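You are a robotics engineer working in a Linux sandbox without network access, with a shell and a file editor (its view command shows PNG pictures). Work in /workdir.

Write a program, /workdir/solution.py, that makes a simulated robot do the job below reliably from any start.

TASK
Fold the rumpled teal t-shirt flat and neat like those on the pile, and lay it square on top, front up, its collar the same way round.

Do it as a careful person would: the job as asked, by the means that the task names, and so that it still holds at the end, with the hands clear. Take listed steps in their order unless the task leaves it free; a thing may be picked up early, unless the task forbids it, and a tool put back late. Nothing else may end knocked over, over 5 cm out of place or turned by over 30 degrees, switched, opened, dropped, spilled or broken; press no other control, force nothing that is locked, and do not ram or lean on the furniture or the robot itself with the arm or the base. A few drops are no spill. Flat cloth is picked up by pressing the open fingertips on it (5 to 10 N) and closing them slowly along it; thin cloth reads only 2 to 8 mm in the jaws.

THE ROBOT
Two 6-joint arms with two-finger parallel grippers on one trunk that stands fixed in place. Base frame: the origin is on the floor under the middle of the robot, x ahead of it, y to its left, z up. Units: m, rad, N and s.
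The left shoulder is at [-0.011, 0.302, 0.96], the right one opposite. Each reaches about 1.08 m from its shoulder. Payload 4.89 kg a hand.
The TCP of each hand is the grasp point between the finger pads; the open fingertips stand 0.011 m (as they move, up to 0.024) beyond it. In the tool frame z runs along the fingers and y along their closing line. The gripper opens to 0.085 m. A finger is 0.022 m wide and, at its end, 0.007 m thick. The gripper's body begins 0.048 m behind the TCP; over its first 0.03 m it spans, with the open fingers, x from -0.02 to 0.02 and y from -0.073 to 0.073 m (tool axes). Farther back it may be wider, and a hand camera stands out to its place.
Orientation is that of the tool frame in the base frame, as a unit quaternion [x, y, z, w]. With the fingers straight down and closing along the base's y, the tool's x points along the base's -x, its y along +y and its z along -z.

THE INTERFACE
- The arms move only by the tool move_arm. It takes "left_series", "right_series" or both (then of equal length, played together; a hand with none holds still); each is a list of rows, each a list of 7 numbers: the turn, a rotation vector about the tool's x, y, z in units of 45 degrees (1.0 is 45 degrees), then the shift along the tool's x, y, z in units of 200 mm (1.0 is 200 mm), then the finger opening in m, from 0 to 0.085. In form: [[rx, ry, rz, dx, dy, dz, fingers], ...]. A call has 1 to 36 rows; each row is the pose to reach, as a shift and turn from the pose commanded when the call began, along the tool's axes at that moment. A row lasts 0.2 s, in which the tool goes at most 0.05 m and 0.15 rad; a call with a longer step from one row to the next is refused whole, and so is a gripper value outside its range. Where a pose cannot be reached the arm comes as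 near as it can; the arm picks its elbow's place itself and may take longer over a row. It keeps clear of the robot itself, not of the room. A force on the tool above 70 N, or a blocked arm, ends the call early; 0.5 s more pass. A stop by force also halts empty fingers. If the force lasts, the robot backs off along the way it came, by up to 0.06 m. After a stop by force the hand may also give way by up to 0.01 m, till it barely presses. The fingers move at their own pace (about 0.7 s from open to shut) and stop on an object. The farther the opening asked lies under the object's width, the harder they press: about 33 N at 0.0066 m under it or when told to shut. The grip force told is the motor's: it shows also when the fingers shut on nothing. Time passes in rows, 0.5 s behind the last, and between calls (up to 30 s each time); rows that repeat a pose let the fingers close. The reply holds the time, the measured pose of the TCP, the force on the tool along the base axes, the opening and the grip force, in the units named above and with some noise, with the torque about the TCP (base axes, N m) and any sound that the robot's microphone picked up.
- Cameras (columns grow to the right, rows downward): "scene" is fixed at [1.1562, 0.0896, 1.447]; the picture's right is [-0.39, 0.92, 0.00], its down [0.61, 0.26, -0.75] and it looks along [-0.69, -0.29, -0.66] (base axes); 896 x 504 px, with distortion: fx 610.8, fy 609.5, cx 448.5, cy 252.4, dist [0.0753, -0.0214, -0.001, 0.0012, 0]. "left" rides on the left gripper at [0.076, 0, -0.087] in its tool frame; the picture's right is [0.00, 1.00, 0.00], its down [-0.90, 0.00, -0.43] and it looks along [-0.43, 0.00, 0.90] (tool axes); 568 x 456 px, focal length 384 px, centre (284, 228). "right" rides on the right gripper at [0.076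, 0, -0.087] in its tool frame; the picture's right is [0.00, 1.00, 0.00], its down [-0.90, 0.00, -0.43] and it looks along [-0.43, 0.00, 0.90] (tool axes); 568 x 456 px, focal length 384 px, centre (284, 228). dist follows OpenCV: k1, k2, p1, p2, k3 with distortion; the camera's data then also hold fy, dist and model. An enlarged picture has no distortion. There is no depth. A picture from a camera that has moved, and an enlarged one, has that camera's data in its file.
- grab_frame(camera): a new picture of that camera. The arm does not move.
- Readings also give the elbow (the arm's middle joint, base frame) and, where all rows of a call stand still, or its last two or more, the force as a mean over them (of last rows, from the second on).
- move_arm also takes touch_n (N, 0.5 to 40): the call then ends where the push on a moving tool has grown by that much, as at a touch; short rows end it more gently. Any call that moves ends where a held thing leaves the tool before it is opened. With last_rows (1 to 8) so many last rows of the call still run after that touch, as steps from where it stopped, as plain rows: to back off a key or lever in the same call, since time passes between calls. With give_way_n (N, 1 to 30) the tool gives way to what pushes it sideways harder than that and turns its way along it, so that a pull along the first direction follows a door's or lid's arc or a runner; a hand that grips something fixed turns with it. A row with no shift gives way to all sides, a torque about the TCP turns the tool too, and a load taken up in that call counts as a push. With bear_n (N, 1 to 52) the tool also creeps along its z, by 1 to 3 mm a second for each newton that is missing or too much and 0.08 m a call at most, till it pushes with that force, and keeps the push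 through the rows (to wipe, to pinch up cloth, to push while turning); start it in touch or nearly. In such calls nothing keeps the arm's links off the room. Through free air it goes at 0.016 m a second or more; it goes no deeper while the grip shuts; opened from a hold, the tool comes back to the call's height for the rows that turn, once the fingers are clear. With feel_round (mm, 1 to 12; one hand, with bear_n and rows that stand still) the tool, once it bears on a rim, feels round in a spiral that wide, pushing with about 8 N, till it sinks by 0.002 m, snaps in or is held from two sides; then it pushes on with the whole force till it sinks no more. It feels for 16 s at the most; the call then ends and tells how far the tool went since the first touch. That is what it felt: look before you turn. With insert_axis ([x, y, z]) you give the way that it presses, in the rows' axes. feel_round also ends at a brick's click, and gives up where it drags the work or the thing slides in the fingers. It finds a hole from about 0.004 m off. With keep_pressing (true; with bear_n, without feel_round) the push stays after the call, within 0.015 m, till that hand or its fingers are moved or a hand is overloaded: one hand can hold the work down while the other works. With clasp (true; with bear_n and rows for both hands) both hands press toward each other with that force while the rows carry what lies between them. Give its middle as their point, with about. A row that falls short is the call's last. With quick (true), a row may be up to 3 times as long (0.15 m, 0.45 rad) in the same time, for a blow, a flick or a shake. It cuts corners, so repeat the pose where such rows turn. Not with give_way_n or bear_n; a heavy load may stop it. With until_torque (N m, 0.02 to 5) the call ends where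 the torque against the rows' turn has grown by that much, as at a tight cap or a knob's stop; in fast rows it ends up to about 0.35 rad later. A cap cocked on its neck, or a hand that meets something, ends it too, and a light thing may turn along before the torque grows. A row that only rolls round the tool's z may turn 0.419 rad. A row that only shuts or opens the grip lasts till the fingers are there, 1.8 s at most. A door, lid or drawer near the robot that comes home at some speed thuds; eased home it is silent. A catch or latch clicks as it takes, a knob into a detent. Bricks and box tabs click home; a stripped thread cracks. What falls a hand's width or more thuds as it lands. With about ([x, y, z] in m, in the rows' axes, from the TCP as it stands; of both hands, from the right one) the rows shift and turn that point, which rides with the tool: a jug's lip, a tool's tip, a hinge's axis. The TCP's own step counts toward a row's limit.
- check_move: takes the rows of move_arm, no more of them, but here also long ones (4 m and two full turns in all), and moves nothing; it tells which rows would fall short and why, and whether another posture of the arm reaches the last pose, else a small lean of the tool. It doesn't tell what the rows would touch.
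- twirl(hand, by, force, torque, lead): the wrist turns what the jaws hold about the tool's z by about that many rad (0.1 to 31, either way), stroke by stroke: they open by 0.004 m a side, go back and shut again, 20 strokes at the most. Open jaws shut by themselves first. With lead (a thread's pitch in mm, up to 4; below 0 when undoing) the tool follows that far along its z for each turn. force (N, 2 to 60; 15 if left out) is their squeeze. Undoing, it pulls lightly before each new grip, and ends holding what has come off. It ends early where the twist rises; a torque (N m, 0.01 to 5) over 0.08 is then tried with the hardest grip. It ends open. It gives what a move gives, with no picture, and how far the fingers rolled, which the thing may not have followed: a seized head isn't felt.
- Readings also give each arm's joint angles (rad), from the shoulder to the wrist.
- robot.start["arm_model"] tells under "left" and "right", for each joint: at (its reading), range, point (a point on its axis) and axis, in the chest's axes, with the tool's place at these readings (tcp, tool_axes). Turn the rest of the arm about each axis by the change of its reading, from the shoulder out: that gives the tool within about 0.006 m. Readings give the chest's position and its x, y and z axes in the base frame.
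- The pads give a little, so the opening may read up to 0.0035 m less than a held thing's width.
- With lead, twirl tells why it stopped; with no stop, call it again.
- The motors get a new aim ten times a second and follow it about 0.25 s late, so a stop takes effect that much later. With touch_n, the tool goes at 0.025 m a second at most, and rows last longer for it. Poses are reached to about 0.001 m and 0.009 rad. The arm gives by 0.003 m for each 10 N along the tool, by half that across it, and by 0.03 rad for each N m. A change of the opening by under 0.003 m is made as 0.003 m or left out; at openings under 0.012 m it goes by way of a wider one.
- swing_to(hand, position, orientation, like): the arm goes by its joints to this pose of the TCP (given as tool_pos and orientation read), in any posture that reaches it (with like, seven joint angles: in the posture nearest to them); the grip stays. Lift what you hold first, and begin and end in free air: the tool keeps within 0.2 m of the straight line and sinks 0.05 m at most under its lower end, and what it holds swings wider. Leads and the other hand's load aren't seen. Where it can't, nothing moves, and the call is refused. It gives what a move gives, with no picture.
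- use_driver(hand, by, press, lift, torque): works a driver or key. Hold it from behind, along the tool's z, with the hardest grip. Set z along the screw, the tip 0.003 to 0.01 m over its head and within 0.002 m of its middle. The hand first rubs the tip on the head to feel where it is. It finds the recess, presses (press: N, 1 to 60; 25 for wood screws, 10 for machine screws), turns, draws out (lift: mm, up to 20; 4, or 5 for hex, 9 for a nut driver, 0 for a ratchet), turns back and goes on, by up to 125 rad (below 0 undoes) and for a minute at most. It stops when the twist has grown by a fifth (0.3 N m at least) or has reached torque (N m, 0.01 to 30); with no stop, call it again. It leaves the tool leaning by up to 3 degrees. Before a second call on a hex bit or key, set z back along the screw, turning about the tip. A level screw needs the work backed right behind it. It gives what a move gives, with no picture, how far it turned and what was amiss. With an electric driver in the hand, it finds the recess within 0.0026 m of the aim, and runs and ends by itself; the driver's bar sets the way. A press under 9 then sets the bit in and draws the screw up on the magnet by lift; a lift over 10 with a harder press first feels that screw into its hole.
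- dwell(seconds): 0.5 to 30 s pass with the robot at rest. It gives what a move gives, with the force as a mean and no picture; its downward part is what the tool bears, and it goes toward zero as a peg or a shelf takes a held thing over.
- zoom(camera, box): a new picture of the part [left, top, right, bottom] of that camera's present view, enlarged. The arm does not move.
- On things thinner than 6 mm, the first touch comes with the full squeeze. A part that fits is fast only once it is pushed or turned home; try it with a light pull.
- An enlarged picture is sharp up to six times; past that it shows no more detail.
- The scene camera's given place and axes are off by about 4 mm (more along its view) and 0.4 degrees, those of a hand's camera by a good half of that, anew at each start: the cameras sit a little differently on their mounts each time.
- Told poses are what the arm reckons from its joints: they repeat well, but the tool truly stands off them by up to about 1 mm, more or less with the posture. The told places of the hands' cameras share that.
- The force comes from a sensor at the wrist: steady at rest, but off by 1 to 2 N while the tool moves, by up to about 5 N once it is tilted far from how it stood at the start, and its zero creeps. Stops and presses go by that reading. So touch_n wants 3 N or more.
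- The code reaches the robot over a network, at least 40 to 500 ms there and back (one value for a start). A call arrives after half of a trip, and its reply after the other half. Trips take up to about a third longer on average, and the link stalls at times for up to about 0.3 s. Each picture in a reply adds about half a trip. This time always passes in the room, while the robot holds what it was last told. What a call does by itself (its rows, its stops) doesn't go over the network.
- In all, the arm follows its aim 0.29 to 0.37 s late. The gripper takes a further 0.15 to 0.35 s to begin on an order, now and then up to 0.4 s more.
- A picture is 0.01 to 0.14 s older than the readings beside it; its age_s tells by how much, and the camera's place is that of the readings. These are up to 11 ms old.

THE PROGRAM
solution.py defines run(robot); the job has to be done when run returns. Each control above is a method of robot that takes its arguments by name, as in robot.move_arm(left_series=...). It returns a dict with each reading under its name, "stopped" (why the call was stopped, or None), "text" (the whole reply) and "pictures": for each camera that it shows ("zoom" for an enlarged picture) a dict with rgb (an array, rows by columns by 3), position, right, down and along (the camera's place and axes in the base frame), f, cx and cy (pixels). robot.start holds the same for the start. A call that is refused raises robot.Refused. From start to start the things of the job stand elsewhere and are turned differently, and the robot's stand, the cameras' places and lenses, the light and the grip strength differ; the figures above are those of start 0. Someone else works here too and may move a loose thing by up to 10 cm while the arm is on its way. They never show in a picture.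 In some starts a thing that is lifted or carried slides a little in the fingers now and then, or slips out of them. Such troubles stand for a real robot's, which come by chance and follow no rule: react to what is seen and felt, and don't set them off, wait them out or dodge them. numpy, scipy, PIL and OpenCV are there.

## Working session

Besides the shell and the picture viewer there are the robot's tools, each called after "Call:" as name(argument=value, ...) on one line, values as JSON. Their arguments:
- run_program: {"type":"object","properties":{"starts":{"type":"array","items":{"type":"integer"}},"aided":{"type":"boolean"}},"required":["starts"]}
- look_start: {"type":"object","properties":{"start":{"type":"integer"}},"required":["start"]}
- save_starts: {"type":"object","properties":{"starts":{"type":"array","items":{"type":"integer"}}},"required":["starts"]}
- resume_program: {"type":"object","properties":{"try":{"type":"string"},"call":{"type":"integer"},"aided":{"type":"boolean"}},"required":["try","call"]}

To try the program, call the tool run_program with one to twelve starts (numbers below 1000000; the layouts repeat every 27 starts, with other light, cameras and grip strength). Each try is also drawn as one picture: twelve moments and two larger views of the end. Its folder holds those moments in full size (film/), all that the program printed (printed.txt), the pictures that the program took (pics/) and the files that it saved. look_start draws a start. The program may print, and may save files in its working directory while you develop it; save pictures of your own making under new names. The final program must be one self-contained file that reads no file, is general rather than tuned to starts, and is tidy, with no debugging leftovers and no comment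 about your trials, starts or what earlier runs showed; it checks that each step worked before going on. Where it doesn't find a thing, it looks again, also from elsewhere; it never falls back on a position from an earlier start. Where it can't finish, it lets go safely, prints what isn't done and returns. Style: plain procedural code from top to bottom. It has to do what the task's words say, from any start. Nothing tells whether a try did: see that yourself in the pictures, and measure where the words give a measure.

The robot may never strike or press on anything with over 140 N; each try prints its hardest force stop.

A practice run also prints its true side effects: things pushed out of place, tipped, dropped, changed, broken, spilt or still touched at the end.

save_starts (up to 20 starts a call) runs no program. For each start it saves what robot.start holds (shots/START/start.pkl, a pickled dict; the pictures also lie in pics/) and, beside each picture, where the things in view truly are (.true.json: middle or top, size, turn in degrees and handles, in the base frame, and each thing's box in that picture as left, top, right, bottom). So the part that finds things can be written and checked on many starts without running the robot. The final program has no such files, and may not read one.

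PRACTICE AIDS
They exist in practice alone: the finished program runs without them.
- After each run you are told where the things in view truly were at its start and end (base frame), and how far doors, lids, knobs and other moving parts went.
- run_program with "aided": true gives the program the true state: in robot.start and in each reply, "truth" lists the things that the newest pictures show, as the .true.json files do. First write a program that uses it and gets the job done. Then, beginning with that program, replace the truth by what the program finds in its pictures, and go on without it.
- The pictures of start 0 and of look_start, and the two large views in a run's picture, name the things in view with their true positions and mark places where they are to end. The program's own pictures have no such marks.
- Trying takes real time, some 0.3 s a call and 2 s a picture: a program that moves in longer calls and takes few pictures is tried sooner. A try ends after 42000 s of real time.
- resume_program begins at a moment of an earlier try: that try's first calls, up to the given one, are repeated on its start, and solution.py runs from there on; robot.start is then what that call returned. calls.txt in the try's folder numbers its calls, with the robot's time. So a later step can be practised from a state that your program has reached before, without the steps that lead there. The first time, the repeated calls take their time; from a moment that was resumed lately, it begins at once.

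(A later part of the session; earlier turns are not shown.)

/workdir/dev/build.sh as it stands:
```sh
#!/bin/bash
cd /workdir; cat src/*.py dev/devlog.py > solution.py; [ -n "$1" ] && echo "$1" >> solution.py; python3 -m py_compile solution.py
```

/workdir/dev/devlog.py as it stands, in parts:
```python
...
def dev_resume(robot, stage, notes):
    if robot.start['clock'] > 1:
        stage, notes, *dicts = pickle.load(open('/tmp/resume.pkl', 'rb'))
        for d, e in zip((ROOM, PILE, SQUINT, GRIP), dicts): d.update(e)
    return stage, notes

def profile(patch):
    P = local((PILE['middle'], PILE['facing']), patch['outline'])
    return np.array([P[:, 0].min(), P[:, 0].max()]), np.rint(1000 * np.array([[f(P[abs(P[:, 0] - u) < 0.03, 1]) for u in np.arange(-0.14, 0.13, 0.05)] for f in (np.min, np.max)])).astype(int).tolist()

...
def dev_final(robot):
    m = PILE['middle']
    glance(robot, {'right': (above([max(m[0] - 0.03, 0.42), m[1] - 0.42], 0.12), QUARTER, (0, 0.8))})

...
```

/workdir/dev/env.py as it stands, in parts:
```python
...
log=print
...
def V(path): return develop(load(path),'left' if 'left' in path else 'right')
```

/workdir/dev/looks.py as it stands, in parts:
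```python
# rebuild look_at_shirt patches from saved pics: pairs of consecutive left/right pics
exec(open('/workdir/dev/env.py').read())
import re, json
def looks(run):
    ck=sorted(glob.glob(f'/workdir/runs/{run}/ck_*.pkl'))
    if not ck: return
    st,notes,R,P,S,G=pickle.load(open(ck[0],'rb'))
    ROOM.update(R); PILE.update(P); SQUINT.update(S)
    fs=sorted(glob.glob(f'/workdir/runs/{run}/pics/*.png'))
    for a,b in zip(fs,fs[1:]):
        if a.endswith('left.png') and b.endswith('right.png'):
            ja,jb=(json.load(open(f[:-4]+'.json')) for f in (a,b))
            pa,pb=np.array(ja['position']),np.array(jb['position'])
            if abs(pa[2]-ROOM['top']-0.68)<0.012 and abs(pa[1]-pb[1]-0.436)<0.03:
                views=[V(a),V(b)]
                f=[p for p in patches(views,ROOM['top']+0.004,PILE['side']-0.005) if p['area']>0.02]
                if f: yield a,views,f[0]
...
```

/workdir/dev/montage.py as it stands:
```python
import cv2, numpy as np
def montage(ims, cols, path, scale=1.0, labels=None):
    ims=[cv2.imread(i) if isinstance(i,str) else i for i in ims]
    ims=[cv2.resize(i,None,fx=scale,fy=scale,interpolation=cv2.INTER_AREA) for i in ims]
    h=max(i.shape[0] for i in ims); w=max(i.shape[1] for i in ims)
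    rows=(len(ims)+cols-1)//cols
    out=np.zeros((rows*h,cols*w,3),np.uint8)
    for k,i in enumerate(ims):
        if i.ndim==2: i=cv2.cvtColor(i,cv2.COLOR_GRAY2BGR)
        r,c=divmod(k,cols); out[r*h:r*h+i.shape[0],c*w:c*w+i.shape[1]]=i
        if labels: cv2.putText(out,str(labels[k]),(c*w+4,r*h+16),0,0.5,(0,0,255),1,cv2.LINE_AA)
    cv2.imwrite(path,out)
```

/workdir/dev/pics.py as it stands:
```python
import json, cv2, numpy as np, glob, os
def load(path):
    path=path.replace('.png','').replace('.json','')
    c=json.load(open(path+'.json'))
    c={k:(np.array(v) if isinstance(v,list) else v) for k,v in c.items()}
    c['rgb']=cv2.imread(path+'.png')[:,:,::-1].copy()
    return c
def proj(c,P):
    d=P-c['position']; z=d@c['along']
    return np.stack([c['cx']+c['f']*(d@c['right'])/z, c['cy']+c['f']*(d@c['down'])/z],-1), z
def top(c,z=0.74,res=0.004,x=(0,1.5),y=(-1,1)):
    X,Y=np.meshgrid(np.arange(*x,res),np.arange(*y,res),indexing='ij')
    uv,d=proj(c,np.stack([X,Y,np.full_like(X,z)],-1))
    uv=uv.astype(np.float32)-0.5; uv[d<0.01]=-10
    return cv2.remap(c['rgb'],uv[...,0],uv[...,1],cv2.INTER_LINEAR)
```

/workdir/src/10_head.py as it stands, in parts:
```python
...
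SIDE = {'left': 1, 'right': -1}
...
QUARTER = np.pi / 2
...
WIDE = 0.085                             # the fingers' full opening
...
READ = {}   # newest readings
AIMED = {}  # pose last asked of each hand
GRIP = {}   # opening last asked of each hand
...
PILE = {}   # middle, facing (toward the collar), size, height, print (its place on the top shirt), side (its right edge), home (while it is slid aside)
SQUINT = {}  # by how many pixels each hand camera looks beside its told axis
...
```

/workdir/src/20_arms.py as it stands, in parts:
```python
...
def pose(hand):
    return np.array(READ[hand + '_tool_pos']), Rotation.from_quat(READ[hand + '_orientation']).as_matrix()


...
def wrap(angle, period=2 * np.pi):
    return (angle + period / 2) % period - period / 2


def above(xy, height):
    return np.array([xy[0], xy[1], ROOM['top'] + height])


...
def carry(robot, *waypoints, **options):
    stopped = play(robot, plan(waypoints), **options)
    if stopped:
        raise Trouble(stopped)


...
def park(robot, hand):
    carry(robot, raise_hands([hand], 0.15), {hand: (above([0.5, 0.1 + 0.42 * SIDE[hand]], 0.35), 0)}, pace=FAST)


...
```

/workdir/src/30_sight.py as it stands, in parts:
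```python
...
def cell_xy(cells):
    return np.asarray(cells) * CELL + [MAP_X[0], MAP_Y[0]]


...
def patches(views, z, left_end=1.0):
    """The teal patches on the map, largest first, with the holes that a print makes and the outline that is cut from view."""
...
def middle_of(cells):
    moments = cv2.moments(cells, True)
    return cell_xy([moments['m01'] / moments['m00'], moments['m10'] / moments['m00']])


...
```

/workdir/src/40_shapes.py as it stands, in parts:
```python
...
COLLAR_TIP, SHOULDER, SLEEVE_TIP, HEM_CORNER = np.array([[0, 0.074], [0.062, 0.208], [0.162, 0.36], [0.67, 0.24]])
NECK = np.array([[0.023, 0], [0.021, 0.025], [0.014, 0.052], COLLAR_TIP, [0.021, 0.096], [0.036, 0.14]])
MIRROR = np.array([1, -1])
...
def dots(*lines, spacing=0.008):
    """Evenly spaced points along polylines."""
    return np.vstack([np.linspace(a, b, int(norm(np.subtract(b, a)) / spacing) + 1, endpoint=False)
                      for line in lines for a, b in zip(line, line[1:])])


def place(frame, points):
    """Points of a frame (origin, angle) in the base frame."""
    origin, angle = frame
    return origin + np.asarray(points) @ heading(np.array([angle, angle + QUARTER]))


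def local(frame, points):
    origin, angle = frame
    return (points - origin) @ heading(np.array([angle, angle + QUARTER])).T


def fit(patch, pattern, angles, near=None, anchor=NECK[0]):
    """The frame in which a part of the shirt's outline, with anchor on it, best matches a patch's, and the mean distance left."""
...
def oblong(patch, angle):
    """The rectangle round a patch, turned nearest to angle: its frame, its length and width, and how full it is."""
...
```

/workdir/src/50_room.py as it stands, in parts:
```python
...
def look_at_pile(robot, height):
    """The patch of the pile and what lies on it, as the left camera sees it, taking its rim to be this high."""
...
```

View /workdir/view/a.png

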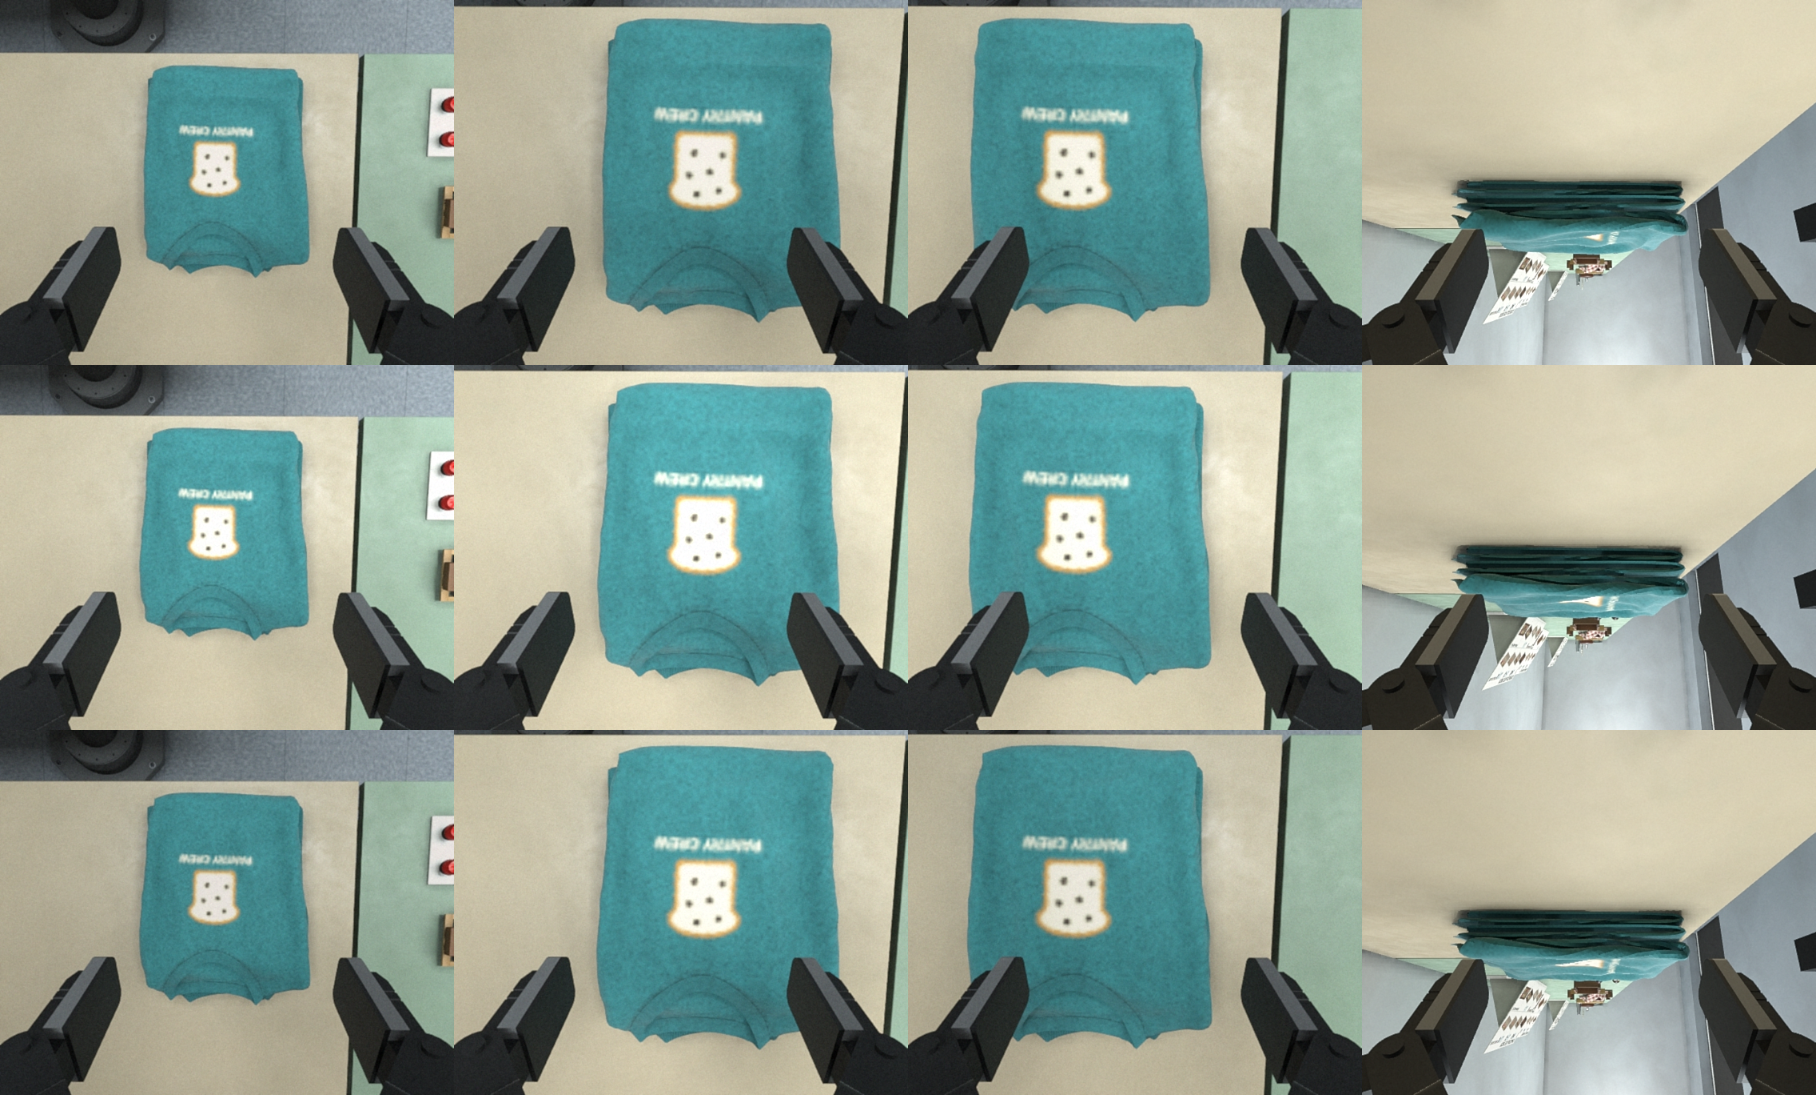

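```bash
cd /workdir && cat dev/env.py | head -30; cat > dev/stereo.py <<'EOF'
import sys,glob,json,cv2,numpy as np
def load(p):
    j=json.load(open(p[:-4]+'.json')); im=cv2.imread(p)
    g=im.astype(np.float32)[...,:2].sum(2); g=np.log(g+10); g=cv2.GaussianBlur(g,(0,0),0.8)-cv2.GaussianBlur(g,(0,0),4)
    K=np.array([[j['f'],0,j['cx']-.5],[0,j['f'],j['cy']-.5],[0,0,1]])@np.array([j['right'],j['down'],j['along']])
    return g,K,np.array(j['position']),im
def height(pa,pb,mid,z0=0.779):
    A,B=load(pa),load(pb); c=0.001; zs=np.arange(z0-0.012,z0+0.06,0.001)
    def w(V,z,k=0):
        M=V[1]@np.column_stack([[0,c,0],[c,0,0],np.array([mid[0]-0.21,mid[1]-0.18,z])-V[2]])
        return cv2.warpPerspective(V[k],M,(360,420),flags=cv2.INTER_LINEAR|cv2.WARP_INVERSE_MAP)
    bl=lambda x,s=5:cv2.GaussianBlur(x,(0,0),s)
    S=[]
    for z in zs:
        a,b=w(A,z),w(B,z); S.append(bl(bl(a*b,3)/np.sqrt(bl(a*a,3)*bl(b*b,3)+1e-12),4))
    S=np.array(S); H=zs[S.argmax(0)]-z0; ok=S.max(0)>0.25
    rgb=w(A,z0+0.02,3); 
    col=cv2.applyColorMap(np.clip(H/0.05*255,0,255).astype(np.uint8),cv2.COLORMAP_TURBO); col[~ok]=0
    inner=H[50:340,65:295]
    return np.hstack([rgb,col]), np.percentile(inner,[2,10,50,90,98]).round(3), inner.std().round(4)
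if __name__=='__main__':
    d='runs/043_start139/pics/'
    out=[]
    for a,b in (136,138),(167,169),(197,199):
        im,p,s=height(d+f'{a}_left.png',d+f'{b}_left.png',(0.612,0.486)); out.append(im); print(p,s)
    cv2.imwrite('view/a.png',cv2.resize(np.hstack(out),None,fx=0.85,fy=0.85))
EOF
cat runs/043_start139/pics/136_left.json | head -c 600; python3 dev/stereo.py
```

```text
import sys,glob; sys.path.insert(0,'/workdir/dev')
for f in sorted(glob.glob('/workdir/src/*.py'))+['/workdir/dev/devlog.py']: exec(compile(open(f).read(),f,'exec'))
from pics import load
from montage import montage
log=print
READ['chest position']=[0,0,0.96]; SQUINT.update(left=np.zeros(2),right=np.zeros(2)); ROOM.update(wall=-0.70, edge=0.30, back=1.0, top=0.74)
def V(path): return develop(load(path),'left' if 'left' in path else 'right')
{"position": [0.5811, 0.4363, 1.1597], "right": [-0.0021, 1.0, 0.0004], "down": [0.9954, 0.0021, 0.0959], "along": [0.0959, 0.0006, -0.9954], "f": 383.8, "cx": 284.0, "cy": 228.0, "age_s": 0.093}[-0.001  0.015  0.024  0.032  0.044] 0.0092
[0.002 0.012 0.019 0.027 0.053] 0.0093
[0.003 0.018 0.022 0.03  0.049] 0.0085
```

View /workdir/view/a.png

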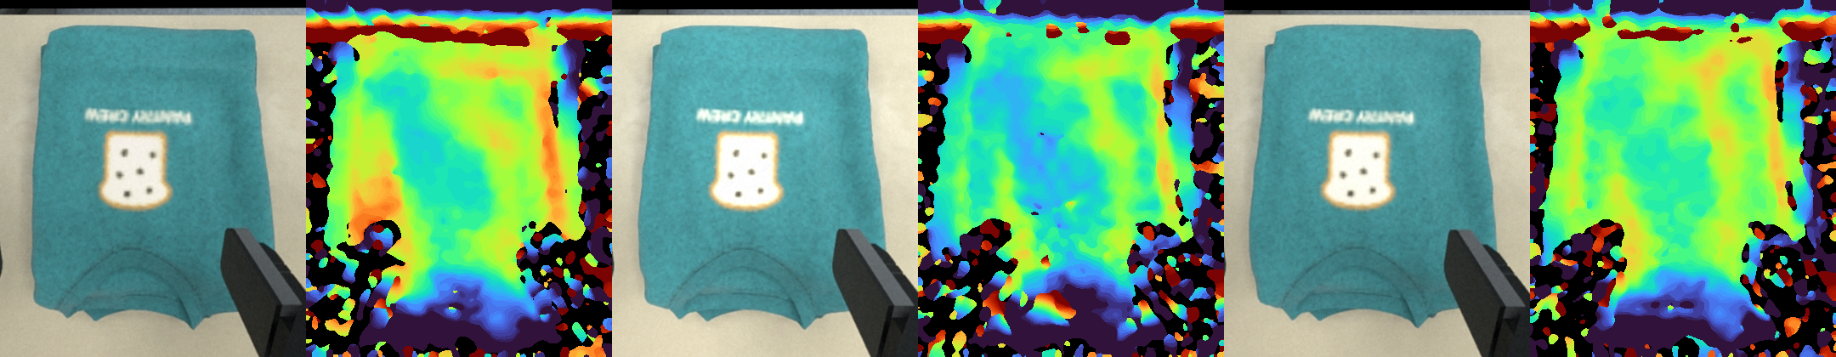

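```bash
cd /workdir && cat > dev/centre.py <<'EOF'
import re,sys,glob,numpy as np
num=lambda s:[float(x) for x in re.findall(r'-?\d+\.?\d*(?:e-?\d+)?',s)]
rows=[]
for pat in sys.argv[1:]:
  for d in sorted(glob.glob(f'runs/{pat}_start*')):
    L=[l.split(']',1)[1].strip() for l in open(d+'/log.txt')]
    try:
        i=[k for k,l in enumerate(L) if l.startswith('stacked')][0]
        last=lambda key,e=i:[l for l in L[:e] if l.startswith(key)][-1]
        edge=num(last('room'))[-1]; room=num(last('room'))
        half=num(last('far edge'))[1]; st=num(last('strip')); pk=num(last('packet')); tr=num(last('truth')); pile=num(last('pile ['))
        s0=num(L[i]); t1=num([l for l in L[i:] if l.startswith('truth')][0])
        lo,hi=np.array(s0[5:11]),np.array(s0[11:17])
        dx=t1[12]-pile[0]; ny=t1[13]-pile[1]-dx*pile[2]
        w=[float(x) for x in re.findall(r' w(0\.\d+)',[l for l in L[:i] if l.startswith('move') and re.search(r' w0\.0[01]',l)][-1])]
        print(d[5:].ljust(14),'edge %.2f half %.3f width %.3f taper %.3f | packet neck-mid %.3f ang %.3f W %.3f | grips'%(room[3],half,st[6],st[7],tr[12]-pk[0],pk[2]-1.571,pk[4]),w,'| neck y %.3f  edges %d %d  neck-edge centre %.3f'%(ny,lo.min(),hi.max(),ny-(lo.min()+hi.max())/2000))
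    except Exception as e: pass
EOF
python3 dev/centre.py 039 040 042
```

```text
039_start31    edge 0.40 half 0.122 width 0.241 taper -0.070 | packet neck-mid 0.003 ang 0.016 W 0.263 | grips [0.0087, 0.0055] | neck y 0.009  edges -149 152  neck-edge centre 0.008
039_start34    edge 0.20 half 0.122 width 0.237 taper -0.047 | packet neck-mid -0.010 ang -0.021 W 0.259 | grips [0.0073, 0.0035] | neck y 0.027  edges -146 153  neck-edge centre 0.023
039_start35    edge 0.59 half 0.127 width 0.233 taper -0.039 | packet neck-mid -0.008 ang 0.000 W 0.254 | grips [0.0078, 0.0078] | neck y -0.012  edges -149 148  neck-edge centre -0.012
039_start36    edge 0.29 half 0.121 width 0.244 taper -0.035 | packet neck-mid -0.003 ang 0.008 W 0.264 | grips [0.0076, 0.0056] | neck y 0.003  edges -143 154  neck-edge centre -0.002
039_start37    edge 0.50 half 0.119 width 0.236 taper -0.057 | packet neck-mid -0.009 ang -0.022 W 0.251 | grips [0.0067, 0.0056] | neck y 0.007  edges -156 156  neck-edge centre 0.007
039_start39    edge 0.19 half 0.122 width 0.252 taper -0.011 | packet neck-mid -0.009 ang 0.027 W 0.273 | grips [0.007, 0.0052] | neck y 0.041  edges -156 173  neck-edge centre 0.032
039_start45    edge 0.60 half 0.126 width 0.236 taper -0.042 | packet neck-mid -0.004 ang 0.000 W 0.252 | grips [0.0068, 0.0061] | neck y -0.013  edges -155 146  neck-edge centre -0.008
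039_start49    edge 0.59 half 0.123 width 0.249 taper -0.011 | packet neck-mid -0.006 ang -0.022 W 0.261 | grips [0.0072, 0.0072] | neck y -0.006  edges -155 154  neck-edge centre -0.005
039_start50    edge 0.60 half 0.127 width 0.243 taper -0.024 | packet neck-mid -0.011 ang -0.037 W 0.261 | grips [0.0068, 0.0053] | neck y 0.005  edges -153 155  neck-edge centre 0.004
039_start51    edge 0.20 half 0.118 width 0.233 taper -0.040 | packet neck-mid -0.008 ang -0.029 W 0.253 | grips [0.0067, 0.006] | neck y -0.015  edges -149 135  neck-edge centre -0.008
039_start56    edge 0.44 half 0.124 width 0.248 taper -0.026 | packet neck-mid -0.008 ang -0.022 W 0.262 | grips [0.0048, 0.0053] | neck y -0.023  edges -172 152  neck-edge centre -0.013
040_start105   edge 0.19 half 0.107 width 0.232 taper -0.031 | packet neck-mid 0.003 ang 0.000 W 0.250 | grips [0.0071, 0.006] | neck y -0.002  edges -153 138  neck-edge centre 0.006
040_start115   edge 0.20 half 0.108 width 0.236 taper -0.030 | packet neck-mid 0.003 ang -0.011 W 0.254 | grips [0.0072, 0.0065] | neck y 0.007  edges -140 143  neck-edge centre 0.005
040_start78    edge 0.19 half 0.110 width 0.232 taper -0.048 | packet neck-mid -0.001 ang 0.000 W 0.250 | grips [0.008, 0.0068] | neck y -0.012  edges -148 142  neck-edge centre -0.009
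040_start81    edge 0.60 half 0.122 width 0.229 taper -0.042 | packet neck-mid -0.009 ang -0.015 W 0.248 | grips [0.0064, 0.0068] | neck y -0.031  edges -154 158  neck-edge centre -0.033
040_start85    edge 0.40 half 0.118 width 0.237 taper -0.044 | packet neck-mid -0.007 ang -0.007 W 0.254 | grips [0.0067, 0.0061] | neck y -0.015  edges -162 153  neck-edge centre -0.011
040_start93    edge 0.19 half 0.115 width 0.230 taper -0.042 | packet neck-mid 0.004 ang 0.027 W 0.252 | grips [0.0067, 0.0065] | neck y -0.018  edges -149 142  neck-edge centre -0.015
042_start135   edge 0.60 half 0.124 width 0.228 taper -0.038 | packet neck-mid -0.013 ang 0.000 W 0.250 | grips [0.0055, 0.0061] | neck y -0.008  edges -153 149  neck-edge centre -0.006
042_start136   edge 0.59 half 0.121 width 0.228 taper -0.041 | packet neck-mid -0.007 ang -0.023 W 0.250 | grips [0.0076, 0.0059] | neck y 0.002  edges -144 161  neck-edge centre -0.007
042_start137   edge 0.45 half 0.115 width 0.229 taper -0.033 | packet neck-mid -0.012 ang -0.014 W 0.246 | grips [0.0047, 0.0065] | neck y -0.022  edges -149 142  neck-edge centre -0.019
042_start138   edge 0.30 half 0.117 width 0.232 taper -0.034 | packet neck-mid -0.008 ang -0.008 W 0.247 | grips [0.0072, 0.006] | neck y 0.022  edges -140 166  neck-edge centre 0.009
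042_start139   edge 0.40 half 0.111 width 0.238 taper -0.042 | packet neck-mid 0.003 ang 0.016 W 0.253 | grips [0.0063, 0.0063] | neck y -0.024  edges -153 142  neck-edge centre -0.018
042_start140   edge 0.59 half 0.113 width 0.225 taper -0.021 | packet neck-mid -0.011 ang -0.040 W 0.239 | grips [0.0073, 0.0053] | neck y -0.008  edges -145 141  neck-edge centre -0.006
042_start141   edge 0.55 half 0.125 width 0.232 taper -0.041 | packet neck-mid -0.012 ang -0.030 W 0.248 | grips [0.0064, 0.0048] | neck y -0.005  edges -145 156  neck-edge centre -0.011
042_start142   edge 0.20 half 0.115 width 0.235 taper -0.012 | packet neck-mid -0.007 ang -0.009 W 0.256 | grips [0.0088, 0.0031] | neck y 0.044  edges -143 160  neck-edge centre 0.035
042_start143   edge 0.59 half 0.115 width 0.233 taper -0.046 | packet neck-mid -0.007 ang -0.050 W 0.251 | grips [0.0072, 0.0065] | neck y -0.010  edges -152 152  neck-edge centre -0.010
042_start144   edge 0.29 half 0.128 width 0.241 taper -0.043 | packet neck-mid -0.010 ang -0.015 W 0.258 | grips [0.0068, 0.0061] | neck y -0.015  edges -163 149  neck-edge centre -0.008
042_start145   edge 0.50 half 0.134 width 0.229 taper -0.025 | packet neck-mid -0.009 ang 0.014 W 0.240 | grips [0.0055, 0.0055] | neck y -0.007  edges -150 147  neck-edge centre -0.005
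042_start146   edge 0.40 half 0.111 width 0.230 taper -0.030 | packet neck-mid -0.004 ang 0.027 W 0.252 | grips [0.0067, 0.0044] | neck y 0.013  edges -145 157  neck-edge centre 0.007
```

```bash
cd /workdir && cat dev/fin.py; cat dev/pics.py; ls runs/042_start139/pics | grep png | tr '\n' ' '; head -3 runs/042_start139/calls.txt
```

```text
import sys,glob; sys.path.insert(0,'/workdir/dev')
from montage import *
top=[];side=[];lab=[]
for d in [d for d in sorted(glob.glob(f'/workdir/runs/{sys.argv[1]}_*')) if 'stacked' in open(d+'/log.txt').read()]:
    top.append(cv2.imread(sorted(glob.glob(d+'/pics/*left.png'))[-1])[20:380,134:434]); side.append(cv2.resize(cv2.imread(sorted(glob.glob(d+'/pics/*right.png'))[-1])[190:350,100:440][::-1,::-1],(300,141))); lab.append(d.split('/')[-1])
montage([np.vstack(p) for p in zip(top,side)],6,'/workdir/view/b.png',1,lab)
import json, cv2, numpy as np, glob, os
def load(path):
    path=path.replace('.png','').replace('.json','')
    c=json.load(open(path+'.json'))
    c={k:(np.array(v) if isinstance(v,list) else v) for k,v in c.items()}
    c['rgb']=cv2.imread(path+'.png')[:,:,::-1].copy()
    return c
def proj(c,P):
    d=P-c['position']; z=d@c['along']
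    return np.stack([c['cx']+c['f']*(d@c['right'])/z, c['cy']+c['f']*(d@c['down'])/z],-1), z
def top(c,z=0.74,res=0.004,x=(0,1.5),y=(-1,1)):
    X,Y=np.meshgrid(np.arange(*x,res),np.arange(*y,res),indexing='ij')
    uv,d=proj(c,np.stack([X,Y,np.full_like(X,z)],-1))
    uv=uv.astype(np.float32)-0.5; uv[d<0.01]=-10
    return cv2.remap(c['rgb'],uv[...,0],uv[...,1],cv2.INTER_LINEAR)
000_left.png 000_right.png 000_scene.png 002_left.png 003_right.png 006_left.png 007_right.png 009_left.png 010_right.png 013_left.png 014_right.png 024_left.png 027_left.png 028_right.png 030_right.png 047_left.png 048_right.png 057_left.png 058_right.png 067_left.png 068_right.png 078_left.png 079_right.png 088_left.png 089_right.png 092_left.png 097_left.png 108_left.png 110_right.png 116_left.png 121_left.png 125_left.png 130_right.png 1 2.3 s move_arm
2 2.5 s grab_frame
3 2.8 s grab_frame
```

```bash
cd /workdir && cat > dev/neck.py <<'EOF'
exec(open('/workdir/dev/env.py').read())
import re
num=lambda s:[float(x) for x in re.findall(r'-?\d+\.?\d*(?:e-?\d+)?',s)]
def cases(pats):
  for pat in pats:
    for d in sorted(glob.glob(f'runs/{pat}_start*')):
        L=[l.split(']',1)[1].strip() for l in open(d+'/log.txt')]
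        idx=[k for k,l in enumerate(L) if l.startswith('stacked')]
        if not idx: continue
        files=sorted(glob.glob(d+'/pics/*.png'))
        sides=[k for k,f in enumerate(files) if 'right' in f and load(f)['along'][1]>0.6]
        truths=[num(l) for l in L[idx[0]:] if l.startswith('truth')]
        for k,t in (sides[0],truths[0]),(sides[-1],truths[-1]):
            f=[f for f in files[:k] if 'left' in f][-1]
            sq=num([l for l in L if l.startswith('squint')][-1]); SQUINT['left']=np.array(sq[:2])
            yield d,f,t
if __name__=='__main__':
    ims=[];E=[]
    for d,f,t in cases(sys.argv[1:]):
        v=V(f); p=min([p for p in patches([v],0.789) if p['area']>0.04],key=lambda p:norm(p['middle']-t[12:14]))
        (m,a),size,_=oblong(p,0)
        cells=cell_xy(np.argwhere(p['print'])); c=middle_of(p['print'])
        ang=wrap(np.radians(cv2.minAreaRect(cells.astype(np.float32))[2]),QUARTER)
        col,mis=fit(p,dots(NECK[2:5]*MIRROR,NECK[2:5],spacing=0.003),np.pi+np.arange(-0.24,0.25,0.08),anchor=COLLAR_TIP)
        fr=(m,a); ny=local(fr,np.array(t[12:14]))[1]
        print(d[5:].ljust(14),'neck %.3f | print %.3f ang %.3f | collar %.3f ang %.2f mis %.4f'%(ny,local(fr,c)[1],ang-a,local(fr,col[0])[1],col[1]-np.pi-a,mis))
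        E.append([ny,local(fr,c)[1],ang-a,local(fr,place(col,NECK[0]))[1]])
        ims.append(cv2.imread(f)[120:380,134:434])
    E=np.array(E); print(np.std(E[:,0]-E[:,1]),np.std(E[:,0]-E[:,1]-0.11*E[:,2]),np.std(E[:,0]-E[:,3]),np.mean(E[:,0]-E[:,3]))
EOF
python3 dev/neck.py 039 040 042
```

```text
039_start31    neck 0.006 | print 0.000 ang 0.031 | collar 0.002 ang -0.02 mis 0.0015
039_start31    neck 0.008 | print 0.001 ang 0.069 | collar 0.005 ang -0.00 mis 0.0014
039_start34    neck 0.025 | print -0.007 ang 0.080 | collar 0.023 ang 0.09 mis 0.0016
039_start34    neck 0.023 | print -0.005 ang 0.067 | collar 0.022 ang 0.08 mis 0.0014
039_start35    neck -0.011 | print -0.014 ang -0.013 | collar -0.008 ang 0.02 mis 0.0013
039_start35    neck -0.011 | print -0.014 ang -0.048 | collar -0.009 ang 0.01 mis 0.0013
039_start36    neck -0.003 | print -0.007 ang 0.060 | collar -0.002 ang 0.00 mis 0.0016
039_start36    neck 0.003 | print -0.006 ang 0.085 | collar 0.004 ang 0.03 mis 0.0012
039_start37    neck 0.007 | print -0.001 ang -0.004 | collar 0.006 ang 0.02 mis 0.0013
039_start37    neck 0.009 | print -0.004 ang 0.043 | collar 0.010 ang 0.04 mis 0.0012
039_start39    neck 0.029 | print 0.014 ang 0.074 | collar 0.028 ang 0.08 mis 0.0015
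039_start39    neck 0.355 | print 0.046 ang 0.542 | collar -0.176 ang -0.01 mis 0.0032
039_start45    neck -0.008 | print -0.007 ang -0.055 | collar -0.010 ang -0.00 mis 0.0016
039_start45    neck -0.009 | print -0.010 ang -0.054 | collar -0.008 ang 0.00 mis 0.0013
039_start49    neck -0.004 | print -0.011 ang 0.000 | collar -0.002 ang 0.01 mis 0.0021
039_start49    neck -0.003 | print -0.013 ang 0.014 | collar -0.003 ang 0.00 mis 0.0021
039_start50    neck 0.004 | print -0.000 ang -0.007 | collar 0.006 ang -0.00 mis 0.0014
039_start50    neck 0.005 | print 0.004 ang -0.047 | collar 0.007 ang -0.02 mis 0.0016
039_start51    neck -0.006 | print -0.034 ang -0.015 | collar -0.016 ang -0.01 mis 0.0025Traceback (most recent call last):
  File "/workdir/dev/neck.py", line 22, in <module>
    cells=cell_xy(np.argwhere(p['print'])); c=middle_of(p['print'])
                                              ~~~~~~~~~^^^^^^^^^^^^
  File "/workdir/src/30_sight.py", line 68, in middle_of
    return cell_xy([moments['m01'] / moments['m00'], moments['m10'] / moments['m00']])
                    ~~~~~~~~~~~~~~~^~~~~~~~~~~~~~~~
ZeroDivisionError: float division by zero
```

```bash
cd /workdir && sed -i "s/        (m,a),size,_=oblong(p,0)/        if not shows_print(p) or norm(p['middle']-t[12:14])>0.2: continue\n        (m,a),size,_=oblong(p,0)/" dev/neck.py && python3 dev/neck.py 039 040 042 | tail -42
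```

```text
039_start50    neck 0.004 | print -0.000 ang -0.007 | collar 0.006 ang -0.00 mis 0.0014
039_start50    neck 0.005 | print 0.004 ang -0.047 | collar 0.007 ang -0.02 mis 0.0016
039_start51    neck -0.006 | print -0.034 ang -0.015 | collar -0.016 ang -0.01 mis 0.0025
039_start56    neck -0.011 | print -0.015 ang -0.046 | collar -0.012 ang 0.00 mis 0.0016
039_start56    neck -0.017 | print -0.016 ang -0.068 | collar -0.018 ang -0.03 mis 0.0015
040_start105   neck 0.005 | print -0.003 ang 0.042 | collar 0.002 ang -0.01 mis 0.0017
040_start105   neck 0.002 | print -0.005 ang 0.011 | collar 0.003 ang 0.01 mis 0.0017
040_start115   neck 0.005 | print -0.007 ang 0.041 | collar 0.003 ang 0.00 mis 0.0018
040_start115   neck 0.005 | print -0.006 ang -0.017 | collar 0.002 ang 0.01 mis 0.0019
040_start78    neck -0.005 | print -0.011 ang 0.042 | collar -0.006 ang 0.00 mis 0.0014
040_start78    neck -0.006 | print -0.009 ang 0.024 | collar -0.006 ang 0.00 mis 0.0012
040_start81    neck -0.030 | print -0.023 ang -0.091 | collar -0.030 ang -0.04 mis 0.0014
040_start81    neck -0.022 | print -0.022 ang -0.040 | collar -0.022 ang -0.01 mis 0.0015
040_start85    neck -0.009 | print -0.013 ang -0.021 | collar -0.009 ang 0.01 mis 0.0017
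040_start85    neck -0.010 | print -0.014 ang -0.020 | collar -0.010 ang -0.01 mis 0.0013
040_start93    neck -0.011 | print -0.022 ang 0.020 | collar -0.009 ang 0.03 mis 0.0015
040_start93    neck -0.013 | print -0.023 ang 0.003 | collar -0.013 ang -0.00 mis 0.0014
042_start135   neck -0.005 | print -0.016 ang 0.000 | collar -0.003 ang 0.01 mis 0.0015
042_start135   neck -0.003 | print -0.013 ang -0.017 | collar -0.001 ang 0.00 mis 0.0013
042_start136   neck -0.008 | print -0.005 ang 0.036 | collar -0.006 ang 0.00 mis 0.0025
042_start136   neck -0.004 | print 0.001 ang 0.001 | collar -0.006 ang -0.01 mis 0.0026
042_start137   neck -0.020 | print -0.019 ang -0.038 | collar -0.018 ang -0.02 mis 0.0015
042_start137   neck -0.024 | print -0.022 ang -0.041 | collar -0.025 ang -0.06 mis 0.0016
042_start138   neck 0.005 | print -0.002 ang 0.009 | collar 0.006 ang 0.00 mis 0.0015
042_start138   neck 0.009 | print 0.004 ang 0.017 | collar 0.011 ang 0.01 mis 0.0012
042_start139   neck -0.017 | print -0.020 ang 0.000 | collar -0.019 ang -0.06 mis 0.0026
042_start139   neck -0.022 | print -0.021 ang -0.025 | collar -0.025 ang -0.09 mis 0.0019
042_start140   neck -0.006 | print -0.012 ang -0.026 | collar -0.006 ang 0.00 mis 0.0013
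042_start140   neck -0.006 | print -0.012 ang 0.000 | collar -0.007 ang -0.01 mis 0.0016
042_start141   neck -0.011 | print -0.020 ang 0.000 | collar -0.010 ang -0.02 mis 0.0013
042_start141   neck -0.011 | print -0.014 ang 0.000 | collar -0.011 ang -0.04 mis 0.0009
042_start142   neck 0.027 | print -0.004 ang 0.003 | collar 0.004 ang -0.05 mis 0.0035
042_start142   neck 0.018 | print 0.003 ang 0.091 | collar 0.017 ang 0.07 mis 0.0017
042_start143   neck -0.012 | print -0.012 ang -0.058 | collar -0.007 ang 0.01 mis 0.0021
042_start143   neck -0.009 | print -0.012 ang -0.015 | collar -0.006 ang 0.02 mis 0.0021
042_start144   neck -0.009 | print -0.013 ang -0.014 | collar -0.010 ang -0.04 mis 0.0014
042_start144   neck -0.009 | print -0.015 ang 0.000 | collar -0.010 ang -0.04 mis 0.0011
042_start145   neck -0.001 | print -0.010 ang 0.000 | collar -0.002 ang 0.00 mis 0.0014
042_start145   neck -0.005 | print -0.009 ang 0.000 | collar -0.006 ang -0.03 mis 0.0012
042_start146   neck 0.007 | print -0.003 ang 0.043 | collar -0.006 ang -0.04 mis 0.0028
042_start146   neck 0.012 | print 0.001 ang 0.059 | collar 0.005 ang -0.02 mis 0.0027
0.00786662318673845 0.0065852032187257645 0.00405547855842294 0.0009806289659058732
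```

```bash
cd /workdir && cat > /tmp/exp.py <<'EOF'
def survey_top(robot, tag):
    patch = look_at_pile(robot, PILE['height'] + 0.01)
    log(tag, 'stacked', *oblong(patch, PILE['facing'])[1:], profile(patch))
    dev_final(robot); park(robot, 'right')

def run(robot):
    READ.update(robot.start)
    AIMED.update({hand: pose(hand) for hand in SIDE})
    dev_resume(robot, 0, 0)
    GRIP.update(dict.fromkeys(SIDE, WIDE))
    park(robot, 'right')
    survey_top(robot, 'before')
    frame = PILE['middle'], PILE['facing']
    for depth, u, v in (0.012, 0.11, -0.07), (0.006, 0.11, -0.07), (0.006, 0.0, -0.07):
        GRIP['left'] = WIDE
        at = lambda h, s=0: {'left': (above(place(frame, (u, v + s)), PILE['height'] + h), PILE['facing'] - QUARTER)}
        carry(robot, at(0.07), at(0.04), at(0.025), at(depth), at(depth), at(depth, 0.008), at(depth, 0.016), settle=2)
        carry(robot, at(0.03, 0.016), at(0.07, 0.016))
        survey_top(robot, 'after %g' % depth)
EOF
dev/build.sh "$(cat /tmp/exp.py)"
```

```text
(no output)
```

Call:
resume_program(try="042_start139", call=104, aided=true)

```text
start 139: the program ran to its end; ended at 262 s after 27 calls; force stops 0; side effects: none; picture: runs/044_start139/film.png
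truly, at the start (base frame, m): rumpled teal t-shirt middle [0.655, -0.273, 0.783], its own corners (two of the hem, then the upper outer ends) [[0.524, -0.256, 0.745], [0.681, -0.263, 0.747], [0.553, -0.378, 0.742], [0.579, -0.204, 0.741]], the middle of its top edge [0.79, -0.32, 0.746], 14% lying open
truly, at the end (base frame, m): rumpled teal t-shirt middle [0.605, 0.482, 0.792], its own corners (two of the hem, then the upper outer ends) [[0.757, 0.576, 0.787], [0.753, 0.411, 0.787], [0.696, 0.528, 0.796], [0.699, 0.449, 0.785]], the middle of its top edge [0.778, 0.464, 0.781], 27% lying open; folded teal t-shirt middle [0.621, 0.486, 0.769], turned -89.0 degrees
```

```bash
cd /workdir && cat > dev/tops.py <<'EOF'
import cv2,glob,sys,numpy as np
f=sorted(glob.glob(f'runs/{sys.argv[1]}/pics/*left.png'))[-int(sys.argv[2]):]
ims=[cv2.resize(cv2.imread(x)[50:380,150:420],None,fx=1.6,fy=1.6,interpolation=cv2.INTER_CUBIC) for x in f]
cv2.imwrite('view/a.png',np.hstack(ims))
EOF
grep -e truth -e stacked runs/044_start139/log.txt | cut -c1-250;  grep ' move ' runs/044_start139/log.txt | grep -v ' q ' | awk 'NR%2==1' | cut -c1-120; python3 dev/tops.py 044_start139 4
```

```text
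[    3  215.2] before stacked [0.364 0.288] 0.8804754273504274 (array([-0.178,  0.185]), [[-136, -139, -145, -145, -146, -146], [126, 126, 127, 135, 138, 140]])
[    5  217.7] truth right [[0.757, 0.575, 0.787], [0.754, 0.411, 0.79], [0.696, 0.528, 0.796], [0.699, 0.449, 0.786]] [0.777, 0.463, 0.781] 0.27 0.82
[   37  229.0] after 0.012 stacked [0.364 0.29 ] 0.8757673361121637 (array([-0.178,  0.185]), [[-136, -139, -145, -147, -148, -146], [126, 126, 127, 135, 138, 140]])
[   38  231.5] truth right [[0.757, 0.575, 0.787], [0.754, 0.411, 0.788], [0.696, 0.528, 0.796], [0.699, 0.449, 0.786]] [0.777, 0.463, 0.781] 0.27 0.818
[   74  242.9] after 0.006 stacked [0.364 0.288] 0.8766216422466421 (array([-0.178,  0.185]), [[-134, -137, -143, -143, -146, -144], [126, 126, 127, 135, 138, 140]])
[   76  245.6] truth right [[0.757, 0.576, 0.787], [0.753, 0.411, 0.787], [0.696, 0.528, 0.796], [0.699, 0.449, 0.785]] [0.778, 0.464, 0.781] 0.27 0.818
[  117  256.7] after 0.006 stacked [0.364 0.288] 0.8774801587301586 (array([-0.178,  0.185]), [[-134, -135, -141, -143, -146, -146], [126, 126, 127, 135, 138, 140]])
[  119  259.4] truth right [[0.757, 0.576, 0.787], [0.753, 0.411, 0.787], [0.696, 0.528, 0.796], [0.699, 0.449, 0.785]] [0.778, 0.464, 0.781] 0.27 0.818
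[   25  225.4] move 22    l [0.721 0.435 0.791] ln[0. 0.] off[1 1 0]4 F[1.0, -0.6, 0.2] w0.0852 g0.1 
[   59  239.3] move 22    l [0.72  0.434 0.785] ln[ 0. -0.] off[1 0 0]6 F[0.7, -0.8, -0.2] w0.0852 g0.0 
[   99  253.3] move 22    l [0.61  0.433 0.785] ln[0. 0.] off[1 0 0]8 F[0.5, -1.1, -0.1] w0.0852 g0.0 
```

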